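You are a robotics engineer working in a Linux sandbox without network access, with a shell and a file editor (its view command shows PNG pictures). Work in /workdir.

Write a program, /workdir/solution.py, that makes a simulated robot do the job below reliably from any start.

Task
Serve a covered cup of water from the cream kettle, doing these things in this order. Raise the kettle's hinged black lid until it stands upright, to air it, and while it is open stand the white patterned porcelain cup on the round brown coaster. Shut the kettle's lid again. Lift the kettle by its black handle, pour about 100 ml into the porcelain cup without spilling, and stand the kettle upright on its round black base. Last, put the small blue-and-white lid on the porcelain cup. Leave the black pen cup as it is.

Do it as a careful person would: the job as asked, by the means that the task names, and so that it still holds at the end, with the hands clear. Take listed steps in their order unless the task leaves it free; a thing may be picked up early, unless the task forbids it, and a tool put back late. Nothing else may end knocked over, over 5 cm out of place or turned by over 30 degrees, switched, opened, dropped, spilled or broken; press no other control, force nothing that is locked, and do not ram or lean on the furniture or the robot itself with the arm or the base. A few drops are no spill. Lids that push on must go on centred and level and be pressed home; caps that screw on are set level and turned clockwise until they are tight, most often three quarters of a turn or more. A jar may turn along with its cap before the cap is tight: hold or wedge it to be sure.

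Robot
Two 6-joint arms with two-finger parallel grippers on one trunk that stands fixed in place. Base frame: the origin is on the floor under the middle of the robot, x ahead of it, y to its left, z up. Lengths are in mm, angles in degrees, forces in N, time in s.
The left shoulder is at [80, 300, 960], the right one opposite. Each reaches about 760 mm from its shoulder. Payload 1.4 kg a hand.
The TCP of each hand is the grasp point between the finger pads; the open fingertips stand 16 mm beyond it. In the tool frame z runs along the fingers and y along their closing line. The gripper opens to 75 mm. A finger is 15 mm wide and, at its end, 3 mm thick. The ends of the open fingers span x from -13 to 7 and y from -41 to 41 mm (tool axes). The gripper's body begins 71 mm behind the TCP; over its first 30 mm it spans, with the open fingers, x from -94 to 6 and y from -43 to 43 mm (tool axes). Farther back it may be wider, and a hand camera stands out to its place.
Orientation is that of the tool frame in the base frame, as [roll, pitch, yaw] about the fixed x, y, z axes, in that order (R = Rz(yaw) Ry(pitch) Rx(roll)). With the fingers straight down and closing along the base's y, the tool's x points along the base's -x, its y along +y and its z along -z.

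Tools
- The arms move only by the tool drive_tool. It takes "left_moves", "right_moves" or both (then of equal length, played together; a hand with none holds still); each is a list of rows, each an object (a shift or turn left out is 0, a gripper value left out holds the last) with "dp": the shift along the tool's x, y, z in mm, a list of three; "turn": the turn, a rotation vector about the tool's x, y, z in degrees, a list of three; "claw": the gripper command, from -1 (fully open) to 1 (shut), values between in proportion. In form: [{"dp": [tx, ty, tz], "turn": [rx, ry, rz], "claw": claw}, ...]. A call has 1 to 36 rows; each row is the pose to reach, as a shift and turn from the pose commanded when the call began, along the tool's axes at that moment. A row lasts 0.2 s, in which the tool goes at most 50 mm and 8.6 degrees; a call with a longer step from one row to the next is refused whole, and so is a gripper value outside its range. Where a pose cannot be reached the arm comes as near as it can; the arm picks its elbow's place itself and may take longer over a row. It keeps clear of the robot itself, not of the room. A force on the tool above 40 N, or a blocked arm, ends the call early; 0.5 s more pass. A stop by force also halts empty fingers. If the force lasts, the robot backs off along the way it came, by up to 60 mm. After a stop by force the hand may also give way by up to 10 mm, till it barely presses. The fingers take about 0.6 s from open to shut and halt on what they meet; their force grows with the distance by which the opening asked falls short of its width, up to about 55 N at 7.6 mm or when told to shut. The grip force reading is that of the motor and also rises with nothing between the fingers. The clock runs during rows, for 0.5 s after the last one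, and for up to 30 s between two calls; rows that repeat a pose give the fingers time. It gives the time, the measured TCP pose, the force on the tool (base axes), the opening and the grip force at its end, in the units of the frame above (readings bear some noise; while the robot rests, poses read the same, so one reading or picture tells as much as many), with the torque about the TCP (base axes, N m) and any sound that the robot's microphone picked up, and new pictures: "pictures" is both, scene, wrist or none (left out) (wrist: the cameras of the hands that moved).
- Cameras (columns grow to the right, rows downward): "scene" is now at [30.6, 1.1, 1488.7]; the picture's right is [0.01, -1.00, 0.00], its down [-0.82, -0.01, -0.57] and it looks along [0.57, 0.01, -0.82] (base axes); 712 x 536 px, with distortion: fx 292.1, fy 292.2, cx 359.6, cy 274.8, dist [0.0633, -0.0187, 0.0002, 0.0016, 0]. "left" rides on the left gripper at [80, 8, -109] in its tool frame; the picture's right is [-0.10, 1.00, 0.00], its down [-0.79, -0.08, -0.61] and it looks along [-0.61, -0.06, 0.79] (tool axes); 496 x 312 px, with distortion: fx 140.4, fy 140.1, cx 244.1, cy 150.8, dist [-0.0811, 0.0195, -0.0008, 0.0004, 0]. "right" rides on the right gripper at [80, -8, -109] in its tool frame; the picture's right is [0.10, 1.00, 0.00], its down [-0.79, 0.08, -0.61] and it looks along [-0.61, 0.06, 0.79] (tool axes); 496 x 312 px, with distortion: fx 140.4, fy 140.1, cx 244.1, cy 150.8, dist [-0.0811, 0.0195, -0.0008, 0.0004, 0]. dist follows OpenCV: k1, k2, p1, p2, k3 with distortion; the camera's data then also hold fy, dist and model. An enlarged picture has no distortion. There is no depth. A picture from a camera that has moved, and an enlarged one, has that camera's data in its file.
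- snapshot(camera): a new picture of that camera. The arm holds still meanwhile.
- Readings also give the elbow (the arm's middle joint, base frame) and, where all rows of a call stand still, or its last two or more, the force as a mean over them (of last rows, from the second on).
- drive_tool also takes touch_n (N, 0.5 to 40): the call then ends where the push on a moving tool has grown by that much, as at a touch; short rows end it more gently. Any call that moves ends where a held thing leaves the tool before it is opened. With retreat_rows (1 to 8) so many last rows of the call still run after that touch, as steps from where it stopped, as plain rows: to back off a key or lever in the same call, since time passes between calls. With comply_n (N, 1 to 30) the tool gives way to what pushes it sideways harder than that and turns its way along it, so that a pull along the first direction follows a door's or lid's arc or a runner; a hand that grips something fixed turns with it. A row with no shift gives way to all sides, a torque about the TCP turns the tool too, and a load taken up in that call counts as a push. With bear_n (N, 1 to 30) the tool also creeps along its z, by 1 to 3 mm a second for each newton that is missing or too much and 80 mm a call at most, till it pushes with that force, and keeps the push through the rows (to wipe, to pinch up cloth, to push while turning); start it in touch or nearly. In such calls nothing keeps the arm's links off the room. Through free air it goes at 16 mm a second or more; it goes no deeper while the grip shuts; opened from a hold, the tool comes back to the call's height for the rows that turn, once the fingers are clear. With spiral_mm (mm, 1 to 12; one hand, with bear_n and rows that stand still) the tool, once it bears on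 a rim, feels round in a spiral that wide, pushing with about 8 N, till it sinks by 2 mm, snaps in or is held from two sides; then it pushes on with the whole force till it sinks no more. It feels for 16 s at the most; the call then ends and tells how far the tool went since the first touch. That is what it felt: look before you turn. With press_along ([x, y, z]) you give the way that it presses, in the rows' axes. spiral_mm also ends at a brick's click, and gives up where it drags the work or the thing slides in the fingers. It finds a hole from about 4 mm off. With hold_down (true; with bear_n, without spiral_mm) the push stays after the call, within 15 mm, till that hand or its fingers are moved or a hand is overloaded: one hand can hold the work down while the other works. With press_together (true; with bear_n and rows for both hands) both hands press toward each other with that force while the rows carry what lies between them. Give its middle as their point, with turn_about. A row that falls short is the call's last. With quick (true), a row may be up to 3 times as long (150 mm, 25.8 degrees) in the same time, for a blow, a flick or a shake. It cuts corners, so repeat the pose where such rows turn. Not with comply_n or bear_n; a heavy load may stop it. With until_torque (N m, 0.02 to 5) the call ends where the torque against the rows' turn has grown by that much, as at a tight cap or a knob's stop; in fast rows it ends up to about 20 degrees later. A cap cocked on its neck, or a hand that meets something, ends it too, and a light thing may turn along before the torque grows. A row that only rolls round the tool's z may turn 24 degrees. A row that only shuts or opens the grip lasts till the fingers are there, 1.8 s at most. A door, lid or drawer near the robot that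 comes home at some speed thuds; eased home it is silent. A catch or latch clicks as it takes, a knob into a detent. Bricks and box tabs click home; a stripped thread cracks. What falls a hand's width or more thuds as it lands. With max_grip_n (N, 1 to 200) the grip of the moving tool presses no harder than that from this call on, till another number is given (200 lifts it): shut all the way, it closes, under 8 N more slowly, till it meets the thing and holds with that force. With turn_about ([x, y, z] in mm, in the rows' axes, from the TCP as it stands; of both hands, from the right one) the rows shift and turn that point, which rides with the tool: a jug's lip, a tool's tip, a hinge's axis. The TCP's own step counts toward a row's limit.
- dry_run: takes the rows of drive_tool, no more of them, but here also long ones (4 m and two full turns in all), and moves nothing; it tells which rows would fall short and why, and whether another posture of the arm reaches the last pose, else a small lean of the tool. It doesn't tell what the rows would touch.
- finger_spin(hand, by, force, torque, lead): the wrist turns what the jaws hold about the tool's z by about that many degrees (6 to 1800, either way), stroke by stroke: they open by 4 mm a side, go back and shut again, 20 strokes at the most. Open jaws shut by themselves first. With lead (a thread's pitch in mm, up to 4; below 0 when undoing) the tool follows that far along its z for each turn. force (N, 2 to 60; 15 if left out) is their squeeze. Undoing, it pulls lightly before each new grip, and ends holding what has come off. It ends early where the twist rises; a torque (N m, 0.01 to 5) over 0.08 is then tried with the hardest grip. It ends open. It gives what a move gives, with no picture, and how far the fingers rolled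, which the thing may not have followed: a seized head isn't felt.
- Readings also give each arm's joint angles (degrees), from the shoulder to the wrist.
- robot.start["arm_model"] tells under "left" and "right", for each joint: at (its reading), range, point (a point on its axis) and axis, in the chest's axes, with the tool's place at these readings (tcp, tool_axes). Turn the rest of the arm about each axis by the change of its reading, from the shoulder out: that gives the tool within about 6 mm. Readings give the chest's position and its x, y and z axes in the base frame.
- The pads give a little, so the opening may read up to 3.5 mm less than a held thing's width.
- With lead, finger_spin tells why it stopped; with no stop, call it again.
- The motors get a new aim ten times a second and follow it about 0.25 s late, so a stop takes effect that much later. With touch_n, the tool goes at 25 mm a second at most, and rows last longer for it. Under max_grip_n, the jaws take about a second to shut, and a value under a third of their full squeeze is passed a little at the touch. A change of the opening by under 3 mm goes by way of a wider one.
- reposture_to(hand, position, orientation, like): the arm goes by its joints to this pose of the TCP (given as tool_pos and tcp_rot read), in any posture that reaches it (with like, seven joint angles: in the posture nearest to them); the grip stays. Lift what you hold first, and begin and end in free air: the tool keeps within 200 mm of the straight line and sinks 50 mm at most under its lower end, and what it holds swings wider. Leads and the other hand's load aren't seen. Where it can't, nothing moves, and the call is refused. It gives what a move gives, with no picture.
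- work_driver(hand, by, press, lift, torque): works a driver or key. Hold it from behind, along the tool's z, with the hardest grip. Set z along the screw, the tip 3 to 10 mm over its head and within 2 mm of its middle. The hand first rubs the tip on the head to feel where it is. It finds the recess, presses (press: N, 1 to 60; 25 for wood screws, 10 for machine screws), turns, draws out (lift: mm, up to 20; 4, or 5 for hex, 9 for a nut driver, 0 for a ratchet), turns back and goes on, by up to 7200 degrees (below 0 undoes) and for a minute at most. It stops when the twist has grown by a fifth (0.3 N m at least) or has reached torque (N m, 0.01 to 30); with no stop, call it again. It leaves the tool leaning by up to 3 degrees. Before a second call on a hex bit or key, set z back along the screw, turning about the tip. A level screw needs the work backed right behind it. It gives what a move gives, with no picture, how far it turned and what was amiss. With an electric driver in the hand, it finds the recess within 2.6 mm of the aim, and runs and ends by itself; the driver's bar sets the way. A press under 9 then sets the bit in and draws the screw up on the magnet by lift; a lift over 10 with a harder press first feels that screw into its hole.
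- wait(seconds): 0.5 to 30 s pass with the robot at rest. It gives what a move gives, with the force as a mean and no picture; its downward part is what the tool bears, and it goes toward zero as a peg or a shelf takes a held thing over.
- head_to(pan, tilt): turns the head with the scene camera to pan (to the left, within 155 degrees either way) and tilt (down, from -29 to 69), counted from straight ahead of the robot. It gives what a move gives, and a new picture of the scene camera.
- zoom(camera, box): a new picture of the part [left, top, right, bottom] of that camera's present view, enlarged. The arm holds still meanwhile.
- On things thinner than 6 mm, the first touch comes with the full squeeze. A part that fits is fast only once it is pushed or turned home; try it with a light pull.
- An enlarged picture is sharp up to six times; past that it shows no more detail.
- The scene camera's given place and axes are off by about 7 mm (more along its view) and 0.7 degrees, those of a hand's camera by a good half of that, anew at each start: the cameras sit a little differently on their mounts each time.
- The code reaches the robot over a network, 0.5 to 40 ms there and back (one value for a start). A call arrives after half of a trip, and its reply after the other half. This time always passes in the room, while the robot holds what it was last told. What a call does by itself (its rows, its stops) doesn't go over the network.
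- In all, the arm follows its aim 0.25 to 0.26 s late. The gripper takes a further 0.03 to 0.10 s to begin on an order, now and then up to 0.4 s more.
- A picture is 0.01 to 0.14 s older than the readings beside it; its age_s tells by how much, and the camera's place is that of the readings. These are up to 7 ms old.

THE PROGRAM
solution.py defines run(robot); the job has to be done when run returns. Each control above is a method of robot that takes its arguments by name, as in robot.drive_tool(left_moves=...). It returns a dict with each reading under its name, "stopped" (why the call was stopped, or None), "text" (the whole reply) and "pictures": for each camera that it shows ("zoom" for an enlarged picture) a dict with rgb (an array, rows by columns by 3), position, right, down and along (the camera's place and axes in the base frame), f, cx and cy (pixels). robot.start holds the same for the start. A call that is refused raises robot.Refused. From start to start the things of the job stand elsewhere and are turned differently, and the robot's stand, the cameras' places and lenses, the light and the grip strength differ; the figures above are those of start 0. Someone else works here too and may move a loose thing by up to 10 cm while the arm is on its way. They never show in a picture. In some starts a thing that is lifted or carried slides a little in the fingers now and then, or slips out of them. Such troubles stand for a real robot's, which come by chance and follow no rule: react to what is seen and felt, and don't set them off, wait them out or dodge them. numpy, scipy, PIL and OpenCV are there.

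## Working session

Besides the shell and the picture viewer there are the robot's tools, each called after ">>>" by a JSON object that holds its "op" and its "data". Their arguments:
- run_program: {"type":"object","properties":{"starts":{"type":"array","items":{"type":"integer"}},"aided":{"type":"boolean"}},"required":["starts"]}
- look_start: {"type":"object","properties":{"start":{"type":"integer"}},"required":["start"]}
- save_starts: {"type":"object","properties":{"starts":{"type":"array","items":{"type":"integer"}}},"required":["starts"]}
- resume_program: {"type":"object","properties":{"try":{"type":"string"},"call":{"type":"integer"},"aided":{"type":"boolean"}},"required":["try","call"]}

Start 0 reads:
t: 0.0
left_tool_pos: [396.7, 300.4, 884.7]
left_tcp_rot: [-179.4, 0.0, -179.9]
left_contact_force: [-1.0, 0.0, -1.0]
left_torque: [0.01, 0.03, -0.02]
left_width: 75.0
left_finger_force: 0.2
left_joint angles: [-0.3, 26.7, 0.0, 93.4, 59.9, 89.4, -0.3]
left_elbow: [198.9, 301.1, 1196.0]
right_tool_pos: [396.8, -297.8, 884.2]
right_tcp_rot: [179.7, -0.1, -179.4]
right_contact_force: [0.1, 0.1, -0.5]
right_torque: [-0.01, 0.03, 0.0]
right_width: 75.0
right_finger_force: 0.0
right_joint angles: [0.3, 26.8, 0.0, 93.4, 59.9, 89.7, -0.3]
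right_elbow: [198.9, -298.9, 1196.0]
chest position: [0.1, 0.1, 960.0]
chest axes: [[1.0, 0.0, 0.0], [0.0, 1.0, 0.0], [0.0, 0.0, 1.0]]
head pan, tilt: [0.8, 55.2]
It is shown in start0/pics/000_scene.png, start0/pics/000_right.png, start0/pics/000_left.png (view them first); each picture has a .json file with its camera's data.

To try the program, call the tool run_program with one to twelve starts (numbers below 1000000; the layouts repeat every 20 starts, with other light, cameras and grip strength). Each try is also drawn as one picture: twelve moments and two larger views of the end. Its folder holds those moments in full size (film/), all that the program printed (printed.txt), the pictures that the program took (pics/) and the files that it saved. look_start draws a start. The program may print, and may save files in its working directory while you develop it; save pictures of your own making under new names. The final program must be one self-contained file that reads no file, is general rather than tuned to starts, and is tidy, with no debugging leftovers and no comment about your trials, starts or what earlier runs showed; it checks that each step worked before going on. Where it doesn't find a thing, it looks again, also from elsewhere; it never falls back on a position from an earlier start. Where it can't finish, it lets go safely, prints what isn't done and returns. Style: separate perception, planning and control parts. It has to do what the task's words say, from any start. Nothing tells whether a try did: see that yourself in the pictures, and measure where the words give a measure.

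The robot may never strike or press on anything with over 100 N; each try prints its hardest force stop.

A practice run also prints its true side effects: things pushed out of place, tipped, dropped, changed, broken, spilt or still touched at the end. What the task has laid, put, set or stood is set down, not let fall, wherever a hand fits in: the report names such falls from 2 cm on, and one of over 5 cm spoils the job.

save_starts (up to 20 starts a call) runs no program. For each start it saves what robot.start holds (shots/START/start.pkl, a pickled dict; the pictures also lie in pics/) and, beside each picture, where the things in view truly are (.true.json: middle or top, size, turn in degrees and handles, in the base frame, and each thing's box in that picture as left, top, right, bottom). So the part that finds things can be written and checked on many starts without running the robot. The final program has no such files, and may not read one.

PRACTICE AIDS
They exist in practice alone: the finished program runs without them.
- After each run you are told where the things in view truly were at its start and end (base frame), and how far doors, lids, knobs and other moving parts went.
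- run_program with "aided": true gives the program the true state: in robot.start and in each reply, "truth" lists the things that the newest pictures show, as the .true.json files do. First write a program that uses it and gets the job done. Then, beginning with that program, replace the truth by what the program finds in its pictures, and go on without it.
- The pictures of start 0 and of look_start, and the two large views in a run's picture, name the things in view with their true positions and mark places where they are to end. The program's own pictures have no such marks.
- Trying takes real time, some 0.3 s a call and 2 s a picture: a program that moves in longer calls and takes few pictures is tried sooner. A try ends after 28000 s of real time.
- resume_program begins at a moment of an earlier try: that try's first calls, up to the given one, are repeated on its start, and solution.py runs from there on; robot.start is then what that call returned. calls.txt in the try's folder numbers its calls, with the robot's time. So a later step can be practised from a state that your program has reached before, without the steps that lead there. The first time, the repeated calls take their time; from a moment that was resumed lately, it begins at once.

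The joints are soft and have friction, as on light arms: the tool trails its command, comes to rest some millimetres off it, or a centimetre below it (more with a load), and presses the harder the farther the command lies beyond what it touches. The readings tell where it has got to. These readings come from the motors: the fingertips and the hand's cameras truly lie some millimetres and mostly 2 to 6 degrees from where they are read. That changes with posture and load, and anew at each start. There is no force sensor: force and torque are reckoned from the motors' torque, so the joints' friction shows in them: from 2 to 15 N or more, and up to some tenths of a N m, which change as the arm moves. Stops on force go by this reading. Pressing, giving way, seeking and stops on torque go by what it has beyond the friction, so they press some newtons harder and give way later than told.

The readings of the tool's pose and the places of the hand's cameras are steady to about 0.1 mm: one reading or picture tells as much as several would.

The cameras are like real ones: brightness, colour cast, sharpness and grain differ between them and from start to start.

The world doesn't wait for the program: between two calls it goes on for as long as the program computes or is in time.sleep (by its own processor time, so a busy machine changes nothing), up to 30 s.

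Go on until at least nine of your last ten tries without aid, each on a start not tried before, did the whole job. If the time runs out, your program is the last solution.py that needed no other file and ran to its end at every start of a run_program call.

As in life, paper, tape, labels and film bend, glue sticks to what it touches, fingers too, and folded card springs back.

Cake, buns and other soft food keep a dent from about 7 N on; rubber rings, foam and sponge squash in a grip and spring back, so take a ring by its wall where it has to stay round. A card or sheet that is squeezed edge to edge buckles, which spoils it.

```bash
cd /workdir; ls -laR . | head -50; cat start0/pics/*.json; nproc; free -g; python3 --version; python3 -c "import cv2, scipy, numpy; print(cv2.__version__, scipy.__version__, numpy.__version__)"
```

```text
.:
total 16
drwxr-xr-x  4 agent agent 4096 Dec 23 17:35 .
drwxr-xr-x 22 root  root  4096 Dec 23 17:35 ..
drwxr-xr-x  2 agent agent 4096 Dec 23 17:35 pics
drwxr-xr-x  3 agent agent 4096 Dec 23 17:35 start0

./pics:
total 8
drwxr-xr-x 2 agent agent 4096 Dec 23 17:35 .
drwxr-xr-x 4 agent agent 4096 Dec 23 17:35 ..

./start0:
total 12
drwxr-xr-x 3 agent agent 4096 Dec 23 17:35 .
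drwxr-xr-x 4 agent agent 4096 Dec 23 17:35 ..
drwxr-xr-x 2 agent agent 4096 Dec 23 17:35 pics

./start0/pics:
total 1064
drwxr-xr-x 2 agent agent   4096 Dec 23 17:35 .
drwxr-xr-x 3 agent agent   4096 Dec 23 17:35 ..
-rw-r--r-- 1 agent agent    276 Jan  1  1970 000_left.json
-rw-r--r-- 1 agent agent 270864 Jan  1  1970 000_left.png
-rw-r--r-- 1 agent agent    274 Jan  1  1970 000_right.json
-rw-r--r-- 1 agent agent 240170 Jan  1  1970 000_right.png
-rw-r--r-- 1 agent agent    271 Jan  1  1970 000_scene.json
-rw-r--r-- 1 agent agent 550107 Jan  1  1970 000_scene.png
{"position": [316.0, 309.0, 993.9], "right": [0.0974, 0.9952, -0.0105], "down": [0.7875, -0.0707, 0.6123], "along": [0.6086, -0.0679, -0.7906], "f": 140.4, "cx": 244.1, "cy": 150.8, "fy": 140.1, "dist": [-0.0811, 0.0195, -0.0008, 0.0004, 0], "model": "radial", "age_s": 0.045}{"position": [316.6, -306.5, 994.3], "right": [-0.1069, 0.9942, 0.0049], "down": [0.7878, 0.0817, 0.6105], "along": [0.6066, 0.0691, -0.792], "f": 140.4, "cx": 244.1, "cy": 150.8, "fy": 140.1, "dist": [-0.0811, 0.0195, -0.0008, 0.0004, 0], "model": "radial", "age_s": 0.035}{"position": [30.6, 1.1, 1488.7], "right": [0.0141, -0.9999, 0.0], "down": [-0.8213, -0.0116, -0.5704], "along": [0.5703, 0.0081, -0.8214], "f": 292.1, "cx": 359.6, "cy": 274.8, "fy": 292.2, "dist": [0.0633, -0.0187, 0.0002, 0.0016, 0], "model": "radial", "age_s": 0.052}2
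               total        used        free      shared  buff/cache   available
Mem:               3           0           3           0           0           3
Swap:              0           0           0
Python 3.13.15
4.12.0 1.16.1 2.3.5
```

View /workdir/start0/pics/000_scene.png

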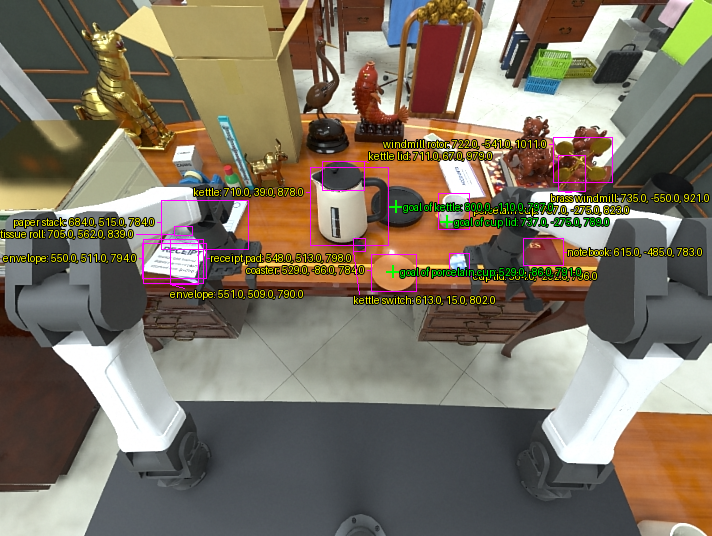

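View /workdir/start0/pics/000_right.png

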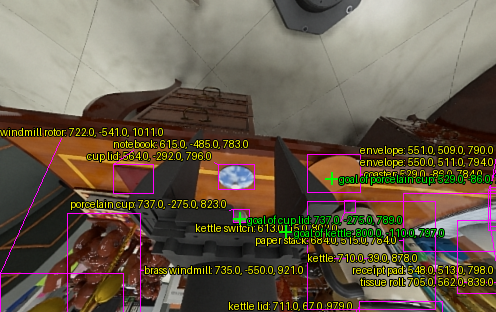

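View /workdir/start0/pics/000_left.png

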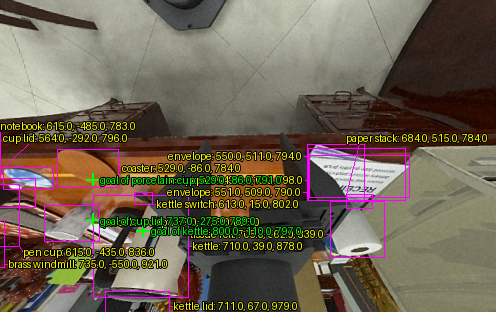

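>>> {"op": "save_starts", "data": {"starts": [0,1,2,3,4,5,6,7,8,9,10,11,12,13,14,15,16,17,18,19]}}

```text
shots/0: start.pkl, pics/000_scene.true.json, pics/000_right.true.json, pics/000_left.true.json
shots/1: start.pkl, pics/000_scene.true.json, pics/000_right.true.json, pics/000_left.true.json
shots/2: start.pkl, pics/000_scene.true.json, pics/000_right.true.json, pics/000_left.true.json
shots/3: start.pkl, pics/000_scene.true.json, pics/000_right.true.json, pics/000_left.true.json
shots/4: start.pkl, pics/000_scene.true.json, pics/000_right.true.json, pics/000_left.true.json
shots/5: start.pkl, pics/000_scene.true.json, pics/000_right.true.json, pics/000_left.true.json
shots/6: start.pkl, pics/000_scene.true.json, pics/000_right.true.json, pics/000_left.true.json
shots/7: start.pkl, pics/000_scene.true.json, pics/000_right.true.json, pics/000_left.true.json
shots/8: start.pkl, pics/000_scene.true.json, pics/000_right.true.json, pics/000_left.true.json
shots/9: start.pkl, pics/000_scene.true.json, pics/000_right.true.json, pics/000_left.true.json
shots/10: start.pkl, pics/000_scene.true.json, pics/000_right.true.json, pics/000_left.true.json
shots/11: start.pkl, pics/000_scene.true.json, pics/000_right.true.json, pics/000_left.true.json
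shots/12: start.pkl, pics/000_scene.true.json, pics/000_right.true.json, pics/000_left.true.json
shots/13: start.pkl, pics/000_scene.true.json, pics/000_right.true.json, pics/000_left.true.json
shots/14: start.pkl, pics/000_scene.true.json, pics/000_right.true.json, pics/000_left.true.json
shots/15: start.pkl, pics/000_scene.true.json, pics/000_right.true.json, pics/000_left.true.json
shots/16: start.pkl, pics/000_scene.true.json, pics/000_right.true.json, pics/000_left.true.json
shots/17: start.pkl, pics/000_scene.true.json, pics/000_right.true.json, pics/000_left.true.json
shots/18: start.pkl, pics/000_scene.true.json, pics/000_right.true.json, pics/000_left.true.json
shots/19: start.pkl, pics/000_scene.true.json, pics/000_right.true.json, pics/000_left.true.json
```

```bash
cd /workdir; ls -R shots/0; cat shots/0/pics/000_scene.true.json; echo; python3 -c "
import pickle
d=pickle.load(open('shots/0/start.pkl','rb'))
for k,v in d.items():
    if k=='pictures':
        for c,p in v.items(): print(c,{a:(b.shape if a=='rgb' else b) for a,b in p.items()})
    else: print(k,':',v)
"
```

```text
shots/0:
pics
start.pkl

shots/0/pics:
000_left.json
000_left.png
000_left.true.json
000_right.json
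000_right.png
000_right.true.json
000_scene.json
000_scene.png
000_scene.true.json
{"time_s": 0.0, "things": [{"name": "kettle lid", "centre": [711.0, 67.0, 979.0], "handles": [[710.0, 83.0, 1002.0]], "moves": "turns", "axis": [1.0, 0.0, 0.0], "pivot": [710.0, 8.0, 979.0], "now": -0.0, "shut_open": [0.0, 82.0], "box": [322, 161, 364, 190]}, {"name": "porcelain cup", "centre": [737.0, -275.0, 823.0], "size": [76.0, 74.0, 85.0], "yaw": -134.0, "tilt": 0, "foot_top_z": [780.0, 865.0], "box": [438, 193, 469, 229]}, {"name": "coaster", "centre": [529.0, -86.0, 784.0], "size": [128.0, 125.0, 8.0], "yaw": 170.0, "tilt": 0, "foot_top_z": [780.0, 788.0], "box": [371, 254, 416, 291]}, {"name": "kettle", "centre": [710.0, 39.0, 878.0], "size": [219.0, 156.0, 196.0], "yaw": -90.0, "tilt": 0, "foot_top_z": [780.0, 976.0], "handles": [[710.0, -55.0, 893.0]], "box": [310, 167, 388, 245]}, {"name": "kettle base", "top": [800.0, -110.0, 797.0], "size": [20.0, 20.0], "yaw": 90.0}, {"name": "cup lid", "centre": [564.0, -292.0, 796.0], "size": [80.0, 80.0, 32.0], "yaw": 179.0, "tilt": 0, "foot_top_z": [780.0, 812.0], "box": [449, 253, 469, 276]}, {"name": "pen cup", "centre": [615.0, -435.0, 836.0], "size": [72.0, 70.0, 100.0], "yaw": -90.0, "tilt": 0, "foot_top_z": [786.0, 886.0]}, {"name": "receipt pad", "centre": [548.0, 513.0, 798.0], "size": [210.0, 100.0, 4.0], "yaw": -98.0, "tilt": 0, "foot_top_z": [796.0, 800.0], "box": [142, 243, 206, 278]}, {"name": "envelope", "centre": [550.0, 511.0, 794.0], "size": [220.0, 110.0, 4.0], "yaw": -105.0, "tilt": 0, "foot_top_z": [792.0, 796.0], "box": [143, 239, 203, 283]}, {"name": "envelope", "centre": [551.0, 509.0, 790.0], "size": [220.0, 110.0, 4.0], "yaw": -110.0, "tilt": 0, "foot_top_z": [788.0, 792.0], "box": [170, 239, 198, 284]}, {"name":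 "notebook", "centre": [615.0, -485.0, 783.0], "size": [170.0, 100.0, 6.0], "yaw": -90.0, "tilt": 0, "foot_top_z": [780.0, 786.0], "box": [523, 238, 563, 265]}, {"name": "kettle switch", "centre": [613.0, 15.0, 802.0], "handles": [[609.0, 12.0, 806.0]], "moves": "turns", "axis": [0.5, -0.87, 0.0], "pivot": [647.0, 34.0, 802.0], "now": -0.0, "shut_open": [0.0, 14.0], "box": [353, 238, 365, 251]}, {"name": "paper stack", "centre": [684.0, 515.0, 784.0], "size": [200.0, 280.0, 8.0], "yaw": -93.0, "tilt": 0, "foot_top_z": [780.0, 788.0], "box": [161, 200, 248, 249]}, {"name": "tissue roll", "centre": [705.0, 562.0, 839.0], "size": [96.0, 91.0, 102.0], "yaw": -90.0, "tilt": 0, "foot_top_z": [788.0, 890.0], "box": [174, 226, 192, 235]}, {"name": "brass windmill", "centre": [735.0, -550.0, 921.0], "size": [56.0, 56.0, 190.0], "yaw": -125.0, "tilt": 0, "foot_top_z": [826.0, 1016.0], "box": [558, 155, 585, 191]}, {"name": "windmill rotor", "centre": [722.0, -541.0, 1011.0], "moves": "turns", "axis": [0.82, -0.57, 0.0], "pivot": [722.0, -541.0, 1011.0], "now": 0.0, "shut_open": [0.0, 360.0], "box": [553, 137, 612, 182]}]}
stopped : None
text : t: 0.0
left_tool_pos: [396.7, 300.4, 884.7]
left_tcp_rot: [-179.4, 0.0, -179.9]
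left_contact_force: [-1.0, 0.0, -1.0]
left_torque: [0.01, 0.03, -0.02]
left_width: 75.0
left_finger_force: 0.2
left_joint angles: [-0.3, 26.7, 0.0, 93.4, 59.9, 89.4, -0.3]
left_elbow: [198.9, 301.1, 1196.0]
right_tool_pos: [396.8, -297.8, 884.2]
right_tcp_rot: [179.7, -0.1, -179.4]
right_contact_force: [0.1, 0.1, -0.5]
right_torque: [-0.01, 0.03, 0.0]
right_width: 75.0
right_finger_force: 0.0
right_joint angles: [0.3, 26.8, 0.0, 93.4, 59.9, 89.7, -0.3]
right_elbow: [198.9, -298.9, 1196.0]
chest position: [0.1, 0.1, 960.0]
chest axes: [[1.0, 0.0, 0.0], [0.0, 1.0, 0.0], [0.0, 0.0, 1.0]]
head pan, tilt: [0.8, 55.2]
t : 0.0
left_tool_pos : [396.7, 300.4, 884.7]
left_tcp_rot : [-179.4, 0.0, -179.9]
left_contact_force : [-1.0, 0.0, -1.0]
left_torque : [0.01, 0.03, -0.02]
left_width : 75.0
left_finger_force : 0.2
left_joint angles : [-0.3, 26.7, 0.0, 93.4, 59.9, 89.4, -0.3]
left_elbow : [198.9, 301.1, 1196.0]
right_tool_pos : [396.8, -297.8, 884.2]
right_tcp_rot : [179.7, -0.1, -179.4]
right_contact_force : [0.1, 0.1, -0.5]
right_torque : [-0.01, 0.03, 0.0]
right_width : 75.0
right_finger_force : 0.0
right_joint angles : [0.3, 26.8, 0.0, 93.4, 59.9, 89.7, -0.3]
right_elbow : [198.9, -298.9, 1196.0]
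chest position : [0.1, 0.1, 960.0]
chest axes : [[1.0, 0.0, 0.0], [0.0, 1.0, 0.0], [0.0, 0.0, 1.0]]
head pan, tilt : [0.8, 55.2]
scene {'position': array([3.0600e+01, 1.1000e+00, 1.4887e+03]), 'right': array([ 0.0141, -0.9999,  0.    ]), 'down': array([-0.8213, -0.0116, -0.5704]), 'along': array([ 0.5703,  0.0081, -0.8214]), 'f': 292.1, 'cx': 359.6, 'cy': 274.8, 'fy': 292.2, 'dist': array([ 0.0633, -0.0187,  0.0002,  0.0016,  0.    ]), 'model': 'radial', 'age_s': 0.052, 'rgb': (536, 712, 3)}
right {'position': array([ 316.6, -306.5,  994.3]), 'right': array([-0.1069,  0.9942,  0.0049]), 'down': array([0.7878, 0.0817, 0.6105]), 'along': array([ 0.6066,  0.0691, -0.792 ]), 'f': 140.4, 'cx': 244.1, 'cy': 150.8, 'fy': 140.1, 'dist': array([-0.0811,  0.0195, -0.0008,  0.0004,  0.    ]), 'model': 'radial', 'age_s': 0.035, 'rgb': (312, 496, 3)}
left {'position': array([316. , 309. , 993.9]), 'right': array([ 0.0974,  0.9952, -0.0105]), 'down': array([ 0.7875, -0.0707,  0.6123]), 'along': array([ 0.6086, -0.0679, -0.7906]), 'f': 140.4, 'cx': 244.1, 'cy': 150.8, 'fy': 140.1, 'dist': array([-0.0811,  0.0195, -0.0008,  0.0004,  0.    ]), 'model': 'radial', 'age_s': 0.045, 'rgb': (312, 496, 3)}
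arm_model : {'left': {'at': [-0.35, 26.71, 0.0, 93.37, 59.93, 89.41, -0.27], 'range': [[-148.0, 173.0], [-88.0, 118.0], [0.0, 0.0], [2.0, 175.0], [-88.0, 88.0], [2.0, 178.0], [-118.0, 118.0]], 'point': [[60.0, 300.0, -40.9], [80.0, 300.1, 0.0], [80.0, 300.1, 0.0], [198.6, 300.8, 235.8], [440.7, 302.3, 165.0], [480.2, 302.5, 91.0], [440.7, 301.9, 55.7]], 'axis': [[0.0, 0.0, -1.0], [-0.006, 1.0, 0.0], [0.0, 0.0, 0.0], [-0.006, 1.0, 0.0], [-0.006, 1.0, 0.0], [1.0, 0.006, -0.0001], [0.0, 0.0103, 0.9999]], 'slides': [False, False, False, False, False, False, False], 'tcp': [396.7, 300.5, -75.3], 'tool_axes': [[-1.0, -0.0013, 0.0], [-0.0013, 0.9999, -0.0103], [0.0, -0.0103, -0.9999]]}, 'right': {'at': [0.28, 26.8, 0.0, 93.37, 59.92, 89.73, -0.33], 'range': [[-148.0, 173.0], [-88.0, 118.0], [0.0, 0.0], [2.0, 175.0], [-88.0, 88.0], [2.0, 178.0], [-118.0, 118.0]], 'point': [[60.0, -300.0, -40.9], [80.0, -299.9, 0.0], [80.0, -299.9, 0.0], [199.0, -299.3, 235.6], [441.0, -298.1, 164.4], [480.4, -297.9, 90.3], [440.8, -298.0, 55.1]], 'axis': [[0.0, 0.0, 1.0], [-0.0049, 1.0, 0.0], [0.0, 0.0, 0.0], [-0.0049, 1.0, 0.0], [-0.0049, 1.0, 0.0], [-1.0, -0.0049, 0.0016], [-0.0016, 0.0048, -1.0]], 'slides': [False, False, False, False, False, False, False], 'tcp': [396.6, -297.8, -75.8], 'tool_axes': [[-0.9999, -0.0107, 0.0015], [-0.0107, 0.9999, 0.0048], [-0.0016, 0.0048, -1.0]]}}
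```

View /workdir/shots/0/pics/000_scene.png

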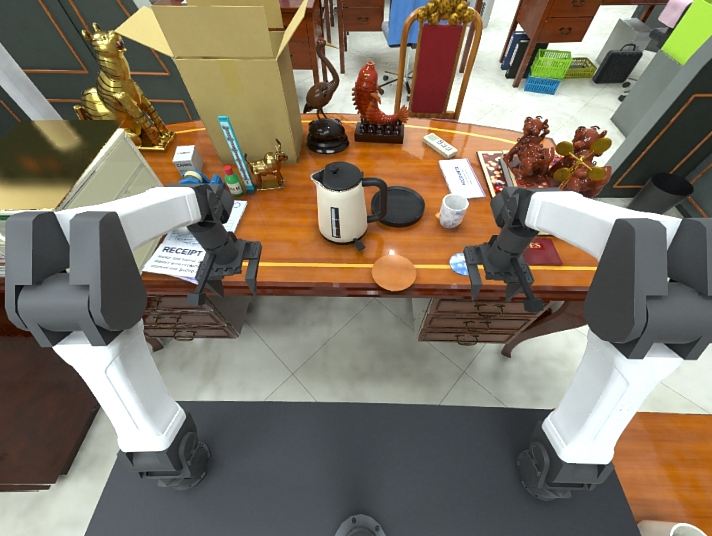

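```bash
cd /workdir; cat > truth.py <<'E'
import json,pickle,sys
import numpy as np
def things(s):
    out={}
    for c in ('scene','left','right'):
        for t in json.load(open(f'shots/{s}/pics/000_{c}.true.json'))['things']:
            out.setdefault(t['name'],t)
    return out
if __name__=='__main__':
  for s in range(20):
    T=things(s)
    d=pickle.load(open(f'shots/{s}/start.pkl','rb'))
    print(s, 'head',d['head pan, tilt'],'chest',d['chest position'], d['scene']['position'] if 'scene' in d else d['pictures']['scene']['position'])
    for n in ('kettle','kettle lid','kettle switch','kettle base','porcelain cup','coaster','cup lid','pen cup'):
        t=T.get(n)
        if t: print('   ',{k:v for k,v in t.items() if k not in('box','moves','now','tilt')})
        else: print('   ',n,'missing')
E
python3 truth.py | head -75
python3 -c "
from PIL import Image
for k in range(2):
  W=Image.new('RGB',(3*660,4*330))
  for i in range(10):
    im=Image.open(f'shots/{k*10+i}/pics/000_scene.png').crop((140,100,580,320)).resize((660,330),Image.LANCZOS)
    W.paste(im,((i%3)*660,(i//3)*330))
  W.save(f'pics/m{k}.png')
"
```

```text
0 head [0.8, 55.2] chest [0.1, 0.1, 960.0] [3.0600e+01 1.1000e+00 1.4887e+03]
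    {'name': 'kettle', 'centre': [710.0, 39.0, 878.0], 'size': [219.0, 156.0, 196.0], 'yaw': -90.0, 'foot_top_z': [780.0, 976.0], 'handles': [[710.0, -55.0, 893.0]]}
    {'name': 'kettle lid', 'centre': [711.0, 67.0, 979.0], 'handles': [[710.0, 83.0, 1002.0]], 'axis': [1.0, 0.0, 0.0], 'pivot': [710.0, 8.0, 979.0], 'shut_open': [0.0, 82.0]}
    {'name': 'kettle switch', 'centre': [613.0, 15.0, 802.0], 'handles': [[609.0, 12.0, 806.0]], 'axis': [0.5, -0.87, 0.0], 'pivot': [647.0, 34.0, 802.0], 'shut_open': [0.0, 14.0]}
    {'name': 'kettle base', 'top': [800.0, -110.0, 797.0], 'size': [20.0, 20.0], 'yaw': 90.0}
    {'name': 'porcelain cup', 'centre': [737.0, -275.0, 823.0], 'size': [76.0, 74.0, 85.0], 'yaw': -134.0, 'foot_top_z': [780.0, 865.0]}
    {'name': 'coaster', 'centre': [529.0, -86.0, 784.0], 'size': [128.0, 125.0, 8.0], 'yaw': 170.0, 'foot_top_z': [780.0, 788.0]}
    {'name': 'cup lid', 'centre': [564.0, -292.0, 796.0], 'size': [80.0, 80.0, 32.0], 'yaw': 179.0, 'foot_top_z': [780.0, 812.0]}
    {'name': 'pen cup', 'centre': [615.0, -435.0, 836.0], 'size': [72.0, 70.0, 100.0], 'yaw': -90.0, 'foot_top_z': [786.0, 886.0]}
1 head [-6.1, 55.0] chest [0.1, -0.1, 959.8] [  30.4   -8.1 1489. ]
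    {'name': 'kettle', 'centre': [660.0, 39.0, 878.0], 'size': [219.0, 156.0, 196.0], 'yaw': -90.0, 'foot_top_z': [780.0, 976.0], 'handles': [[660.0, -55.0, 893.0]]}
    {'name': 'kettle lid', 'centre': [661.0, 67.0, 979.0], 'handles': [[660.0, 83.0, 1002.0]], 'axis': [1.0, 0.0, 0.0], 'pivot': [660.0, 8.0, 979.0], 'shut_open': [0.0, 82.0]}
    {'name': 'kettle switch', 'centre': [563.0, 15.0, 802.0], 'handles': [[559.0, 12.0, 806.0]], 'axis': [0.5, -0.87, 0.0], 'pivot': [597.0, 34.0, 802.0], 'shut_open': [0.0, 14.0]}
    {'name': 'kettle base', 'top': [750.0, -110.0, 797.0], 'size': [20.0, 20.0], 'yaw': 90.0}
    {'name': 'porcelain cup', 'centre': [731.0, -277.0, 823.0], 'size': [76.0, 74.0, 85.0], 'yaw': -78.0, 'foot_top_z': [780.0, 865.0]}
    {'name': 'coaster', 'centre': [556.0, -150.0, 784.0], 'size': [128.0, 125.0, 8.0], 'yaw': -180.0, 'foot_top_z': [780.0, 788.0]}
    {'name': 'cup lid', 'centre': [473.0, -291.0, 796.0], 'size': [80.0, 80.0, 32.0], 'yaw': -108.0, 'foot_top_z': [780.0, 812.0]}
    {'name': 'pen cup', 'centre': [565.0, -435.0, 836.0], 'size': [72.0, 70.0, 100.0], 'yaw': -90.0, 'foot_top_z': [786.0, 886.0]}
2 head [-4.9, 43.3] chest [-0.1, 0.1, 959.9] [  42.3   -7.6 1505.9]
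    {'name': 'kettle', 'centre': [710.0, 39.0, 878.0], 'size': [219.0, 156.0, 196.0], 'yaw': -90.0, 'foot_top_z': [780.0, 976.0], 'handles': [[710.0, -55.0, 893.0]]}
    {'name': 'kettle lid', 'centre': [711.0, 67.0, 979.0], 'handles': [[710.0, 83.0, 1002.0]], 'axis': [1.0, 0.0, 0.0], 'pivot': [710.0, 8.0, 979.0], 'shut_open': [0.0, 82.0]}
    {'name': 'kettle switch', 'centre': [613.0, 15.0, 802.0], 'handles': [[609.0, 12.0, 806.0]], 'axis': [0.5, -0.87, 0.0], 'pivot': [647.0, 34.0, 802.0], 'shut_open': [0.0, 14.0]}
    {'name': 'kettle base', 'top': [800.0, -110.0, 797.0], 'size': [20.0, 20.0], 'yaw': 90.0}
    {'name': 'porcelain cup', 'centre': [697.0, -282.0, 823.0], 'size': [76.0, 74.0, 85.0], 'yaw': 109.0, 'foot_top_z': [780.0, 865.0]}
    {'name': 'coaster', 'centre': [531.0, -144.0, 784.0], 'size': [128.0, 125.0, 8.0], 'yaw': 5.0, 'foot_top_z': [780.0, 788.0]}
    {'name': 'cup lid', 'centre': [526.0, -287.0, 796.0], 'size': [80.0, 80.0, 32.0], 'yaw': 94.0, 'foot_top_z': [780.0, 812.0]}
    {'name': 'pen cup', 'centre': [615.0, -435.0, 836.0], 'size': [72.0, 70.0, 100.0], 'yaw': -90.0, 'foot_top_z': [786.0, 886.0]}
3 head [0.3, 45.5] chest [0.1, -0.1, 960.0] [4.0700e+01 4.0000e-01 1.5025e+03]
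    {'name': 'kettle', 'centre': [660.0, 289.0, 878.0], 'size': [219.0, 156.0, 196.0], 'yaw': -90.0, 'foot_top_z': [780.0, 976.0], 'handles': [[660.0, 195.0, 893.0]]}
    {'name': 'kettle lid', 'centre': [661.0, 317.0, 979.0], 'handles': [[660.0, 333.0, 1002.0]], 'axis': [1.0, 0.0, 0.0], 'pivot': [660.0, 258.0, 979.0], 'shut_open': [0.0, 82.0]}
    {'name': 'kettle switch', 'centre': [563.0, 265.0, 802.0], 'handles': [[559.0, 262.0, 806.0]], 'axis': [0.5, -0.87, 0.0], 'pivot': [597.0, 284.0, 802.0], 'shut_open': [0.0, 14.0]}
    {'name': 'kettle base', 'top': [790.0, 74.0, 797.0], 'size': [20.0, 20.0], 'yaw': 180.0}
    {'name': 'porcelain cup', 'centre': [626.0, 38.0, 823.0], 'size': [76.0, 74.0, 85.0], 'yaw': 7.0, 'foot_top_z': [780.0, 865.0]}
    {'name': 'coaster', 'centre': [480.0, 161.0, 784.0], 'size': [128.0, 125.0, 8.0], 'yaw': -138.0, 'foot_top_z': [780.0, 788.0]}
    {'name': 'cup lid', 'centre': [516.0, -15.0, 796.0], 'size': [80.0, 80.0, 32.0], 'yaw': 9.0, 'foot_top_z': [780.0, 812.0]}
    {'name': 'pen cup', 'centre': [565.0, -185.0, 836.0], 'size': [72.0, 70.0, 100.0], 'yaw': -90.0, 'foot_top_z': [786.0, 886.0]}
4 head [-5.8, 42.9] chest [0.1, -0.0, 960.0] [  42.4   -9.  1506.4]
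    {'name': 'kettle', 'centre': [660.0, 139.0, 878.0], 'size': [219.0, 156.0, 196.0], 'yaw': -90.0, 'foot_top_z': [780.0, 976.0], 'handles': [[660.0, 45.0, 893.0]]}
    {'name': 'kettle lid', 'centre': [661.0, 167.0, 979.0], 'handles': [[660.0, 183.0, 1002.0]], 'axis': [1.0, 0.0, 0.0], 'pivot': [660.0, 108.0, 979.0], 'shut_open': [0.0, 82.0]}
    {'name': 'kettle switch', 'centre': [563.0, 115.0, 802.0], 'handles': [[559.0, 112.0, 806.0]], 'axis': [0.5, -0.87, 0.0], 'pivot': [597.0, 134.0, 802.0], 'shut_open': [0.0, 14.0]}
    {'name': 'kettle base', 'top': [750.0, -10.0, 797.0], 'size': [20.0, 20.0], 'yaw': 90.0}
    {'name': 'porcelain cup', 'centre': [634.0, -179.0, 823.0], 'size': [76.0, 74.0, 85.0], 'yaw': -77.0, 'foot_top_z': [780.0, 865.0]}
    {'name': 'coaster', 'centre': [550.0, -30.0, 784.0], 'size': [128.0, 125.0, 8.0], 'yaw': -90.0, 'foot_top_z': [780.0, 788.0]}
    {'name': 'cup lid', 'centre': [500.0, -150.0, 796.0], 'size': [80.0, 80.0, 32.0], 'yaw': 4.0, 'foot_top_z': [780.0, 812.0]}
    {'name': 'pen cup', 'centre': [565.0, -335.0, 836.0], 'size': [72.0, 70.0, 100.0], 'yaw': -90.0, 'foot_top_z': [786.0, 886.0]}
5 head [-16.1, 41.4] chest [0.0, 0.2, 960.2] [  40.6  -25.  1508.8]
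    {'name': 'kettle', 'centre': [660.0, 89.0, 878.0], 'size': [219.0, 156.0, 196.0], 'yaw': -90.0, 'foot_top_z': [780.0, 976.0], 'handles': [[660.0, -5.0, 893.0]]}
    {'name': 'kettle lid', 'centre': [661.0, 117.0, 979.0], 'handles': [[660.0, 133.0, 1002.0]], 'axis': [1.0, 0.0, 0.0], 'pivot': [660.0, 58.0, 979.0], 'shut_open': [0.0, 82.0]}
    {'name': 'kettle switch', 'centre': [563.0, 65.0, 802.0], 'handles': [[559.0, 62.0, 806.0]], 'axis': [0.5, -0.87, 0.0], 'pivot': [597.0, 84.0, 802.0], 'shut_open': [0.0, 14.0]}
    {'name': 'kettle base', 'top': [750.0, -60.0, 797.0], 'size': [20.0, 20.0], 'yaw': 90.0}
    {'name': 'porcelain cup', 'centre': [698.0, -235.0, 823.0], 'size': [76.0, 74.0, 85.0], 'yaw': 35.0, 'foot_top_z': [780.0, 865.0]}
    {'name': 'coaster', 'centre': [550.0, -80.0, 784.0], 'size': [128.0, 125.0, 8.0], 'yaw': -90.0, 'foot_top_z': [780.0, 788.0]}
    {'name': 'cup lid', 'centre': [518.0, -214.0, 796.0], 'size': [80.0, 80.0, 32.0], 'yaw': 8.0, 'foot_top_z': [780.0, 812.0]}
    {'name': 'pen cup', 'centre': [565.0, -385.0, 836.0], 'size': [72.0, 70.0, 100.0], 'yaw': -90.0, 'foot_top_z': [786.0, 886.0]}
6 head [-0.7, 42.7] chest [-0.1, -0.0, 960.1] [ 4.3200e+01 -1.2000e+00  1.5069e+03]
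    {'name': 'kettle', 'centre': [710.0, 239.0, 878.0], 'size': [219.0, 156.0, 196.0], 'yaw': -90.0, 'foot_top_z': [780.0, 976.0], 'handles': [[710.0, 145.0, 893.0]]}
    {'name': 'kettle lid', 'centre': [711.0, 267.0, 979.0], 'handles': [[710.0, 283.0, 1002.0]], 'axis': [1.0, 0.0, 0.0], 'pivot': [710.0, 208.0, 979.0], 'shut_open': [0.0, 82.0]}
    {'name': 'kettle switch', 'centre': [613.0, 215.0, 802.0], 'handles': [[609.0, 212.0, 806.0]], 'axis': [0.5, -0.87, 0.0], 'pivot': [647.0, 234.0, 802.0], 'shut_open': [0.0, 14.0]}
    {'name': 'kettle base', 'top': [800.0, 90.0, 797.0], 'size': [20.0, 20.0], 'yaw': 90.0}
    {'name': 'porcelain cup', 'centre': [664.0, -100.0, 823.0], 'size': [76.0, 74.0, 85.0], 'yaw': 47.0, 'foot_top_z': [780.0, 865.0]}
    {'name': 'coaster', 'centre': [551.0, 41.0, 784.0], 'size': [128.0, 125.0, 8.0], 'yaw': -10.0, 'foot_top_z': [780.0, 788.0]}
    {'name': 'cup lid', 'centre': [527.0, -96.0, 796.0], 'size': [80.0, 80.0, 32.0], 'yaw': 109.0, 'foot_top_z': [780.0, 812.0]}
    {'name': 'pen cup', 'centre': [615.0, -235.0, 836.0], 'size': [72.0, 70.0, 100.0], 'yaw': -90.0, 'foot_top_z': [786.0, 886.0]}
7 head [11.9, 45.1] chest [0.1, 0.1, 960.1] [  39.1   17.9 1503.1]
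    {'name': 'kettle', 'centre': [710.0, 239.0, 878.0], 'size': [219.0, 156.0, 196.0], 'yaw': -90.0, 'foot_top_z': [780.0, 976.0], 'handles': [[710.0, 145.0, 893.0]]}
    {'name': 'kettle lid', 'centre': [711.0, 267.0, 979.0], 'handles': [[710.0, 283.0, 1002.0]], 'axis': [1.0, 0.0, 0.0], 'pivot': [710.0, 208.0, 979.0], 'shut_open': [0.0, 82.0]}
    {'name': 'kettle switch', 'centre': [613.0, 215.0, 802.0], 'handles': [[609.0, 212.0, 806.0]], 'axis': [0.5, -0.87, 0.0], 'pivot': [647.0, 234.0, 802.0], 'shut_open': [0.0, 14.0]}
    {'name': 'kettle base', 'top': [800.0, 90.0, 797.0], 'size': [20.0, 20.0], 'yaw': 90.0}
    {'name': 'porcelain cup', 'centre': [729.0, -81.0, 823.0], 'size': [76.0, 74.0, 85.0], 'yaw': 67.0, 'foot_top_z': [780.0, 865.0]}
    {'name': 'coaster', 'centre': [529.0, 158.0, 784.0], 'size': [128.0, 125.0, 8.0], 'yaw': -3.0, 'foot_top_z': [780.0, 788.0]}
    {'name': 'cup lid', 'centre': [553.0, -68.0, 796.0], 'size': [80.0, 80.0, 32.0], 'yaw': -113.0, 'foot_top_z': [780.0, 812.0]}
    {'name': 'pen cup', 'centre': [615.0, -235.0, 836.0], 'size': [72.0, 70.0, 100.0], 'yaw': -90.0, 'foot_top_z': [786.0, 886.0]}
8 head [4.9, 53.9] chest [0.2, -0.0, 960.1] [  31.7    6.6 1490.3]
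    {'name': 'kettle', 'centre': [610.0, 339.0, 878.0], 'size': [219.0, 156.0, 196.0], 'yaw': -90.0, 'foot_top_z': [780.0, 976.0], 'handles': [[610.0, 245.0, 893.0]]}
    {'name': 'kettle lid', 'centre': [611.0, 367.0, 979.0], 'handles': [[610.0, 383.0, 1002.0]], 'axis': [1.0, 0.0, 0.0], 'pivot': [610.0, 308.0, 979.0], 'shut_open': [0.0, 82.0]}
```

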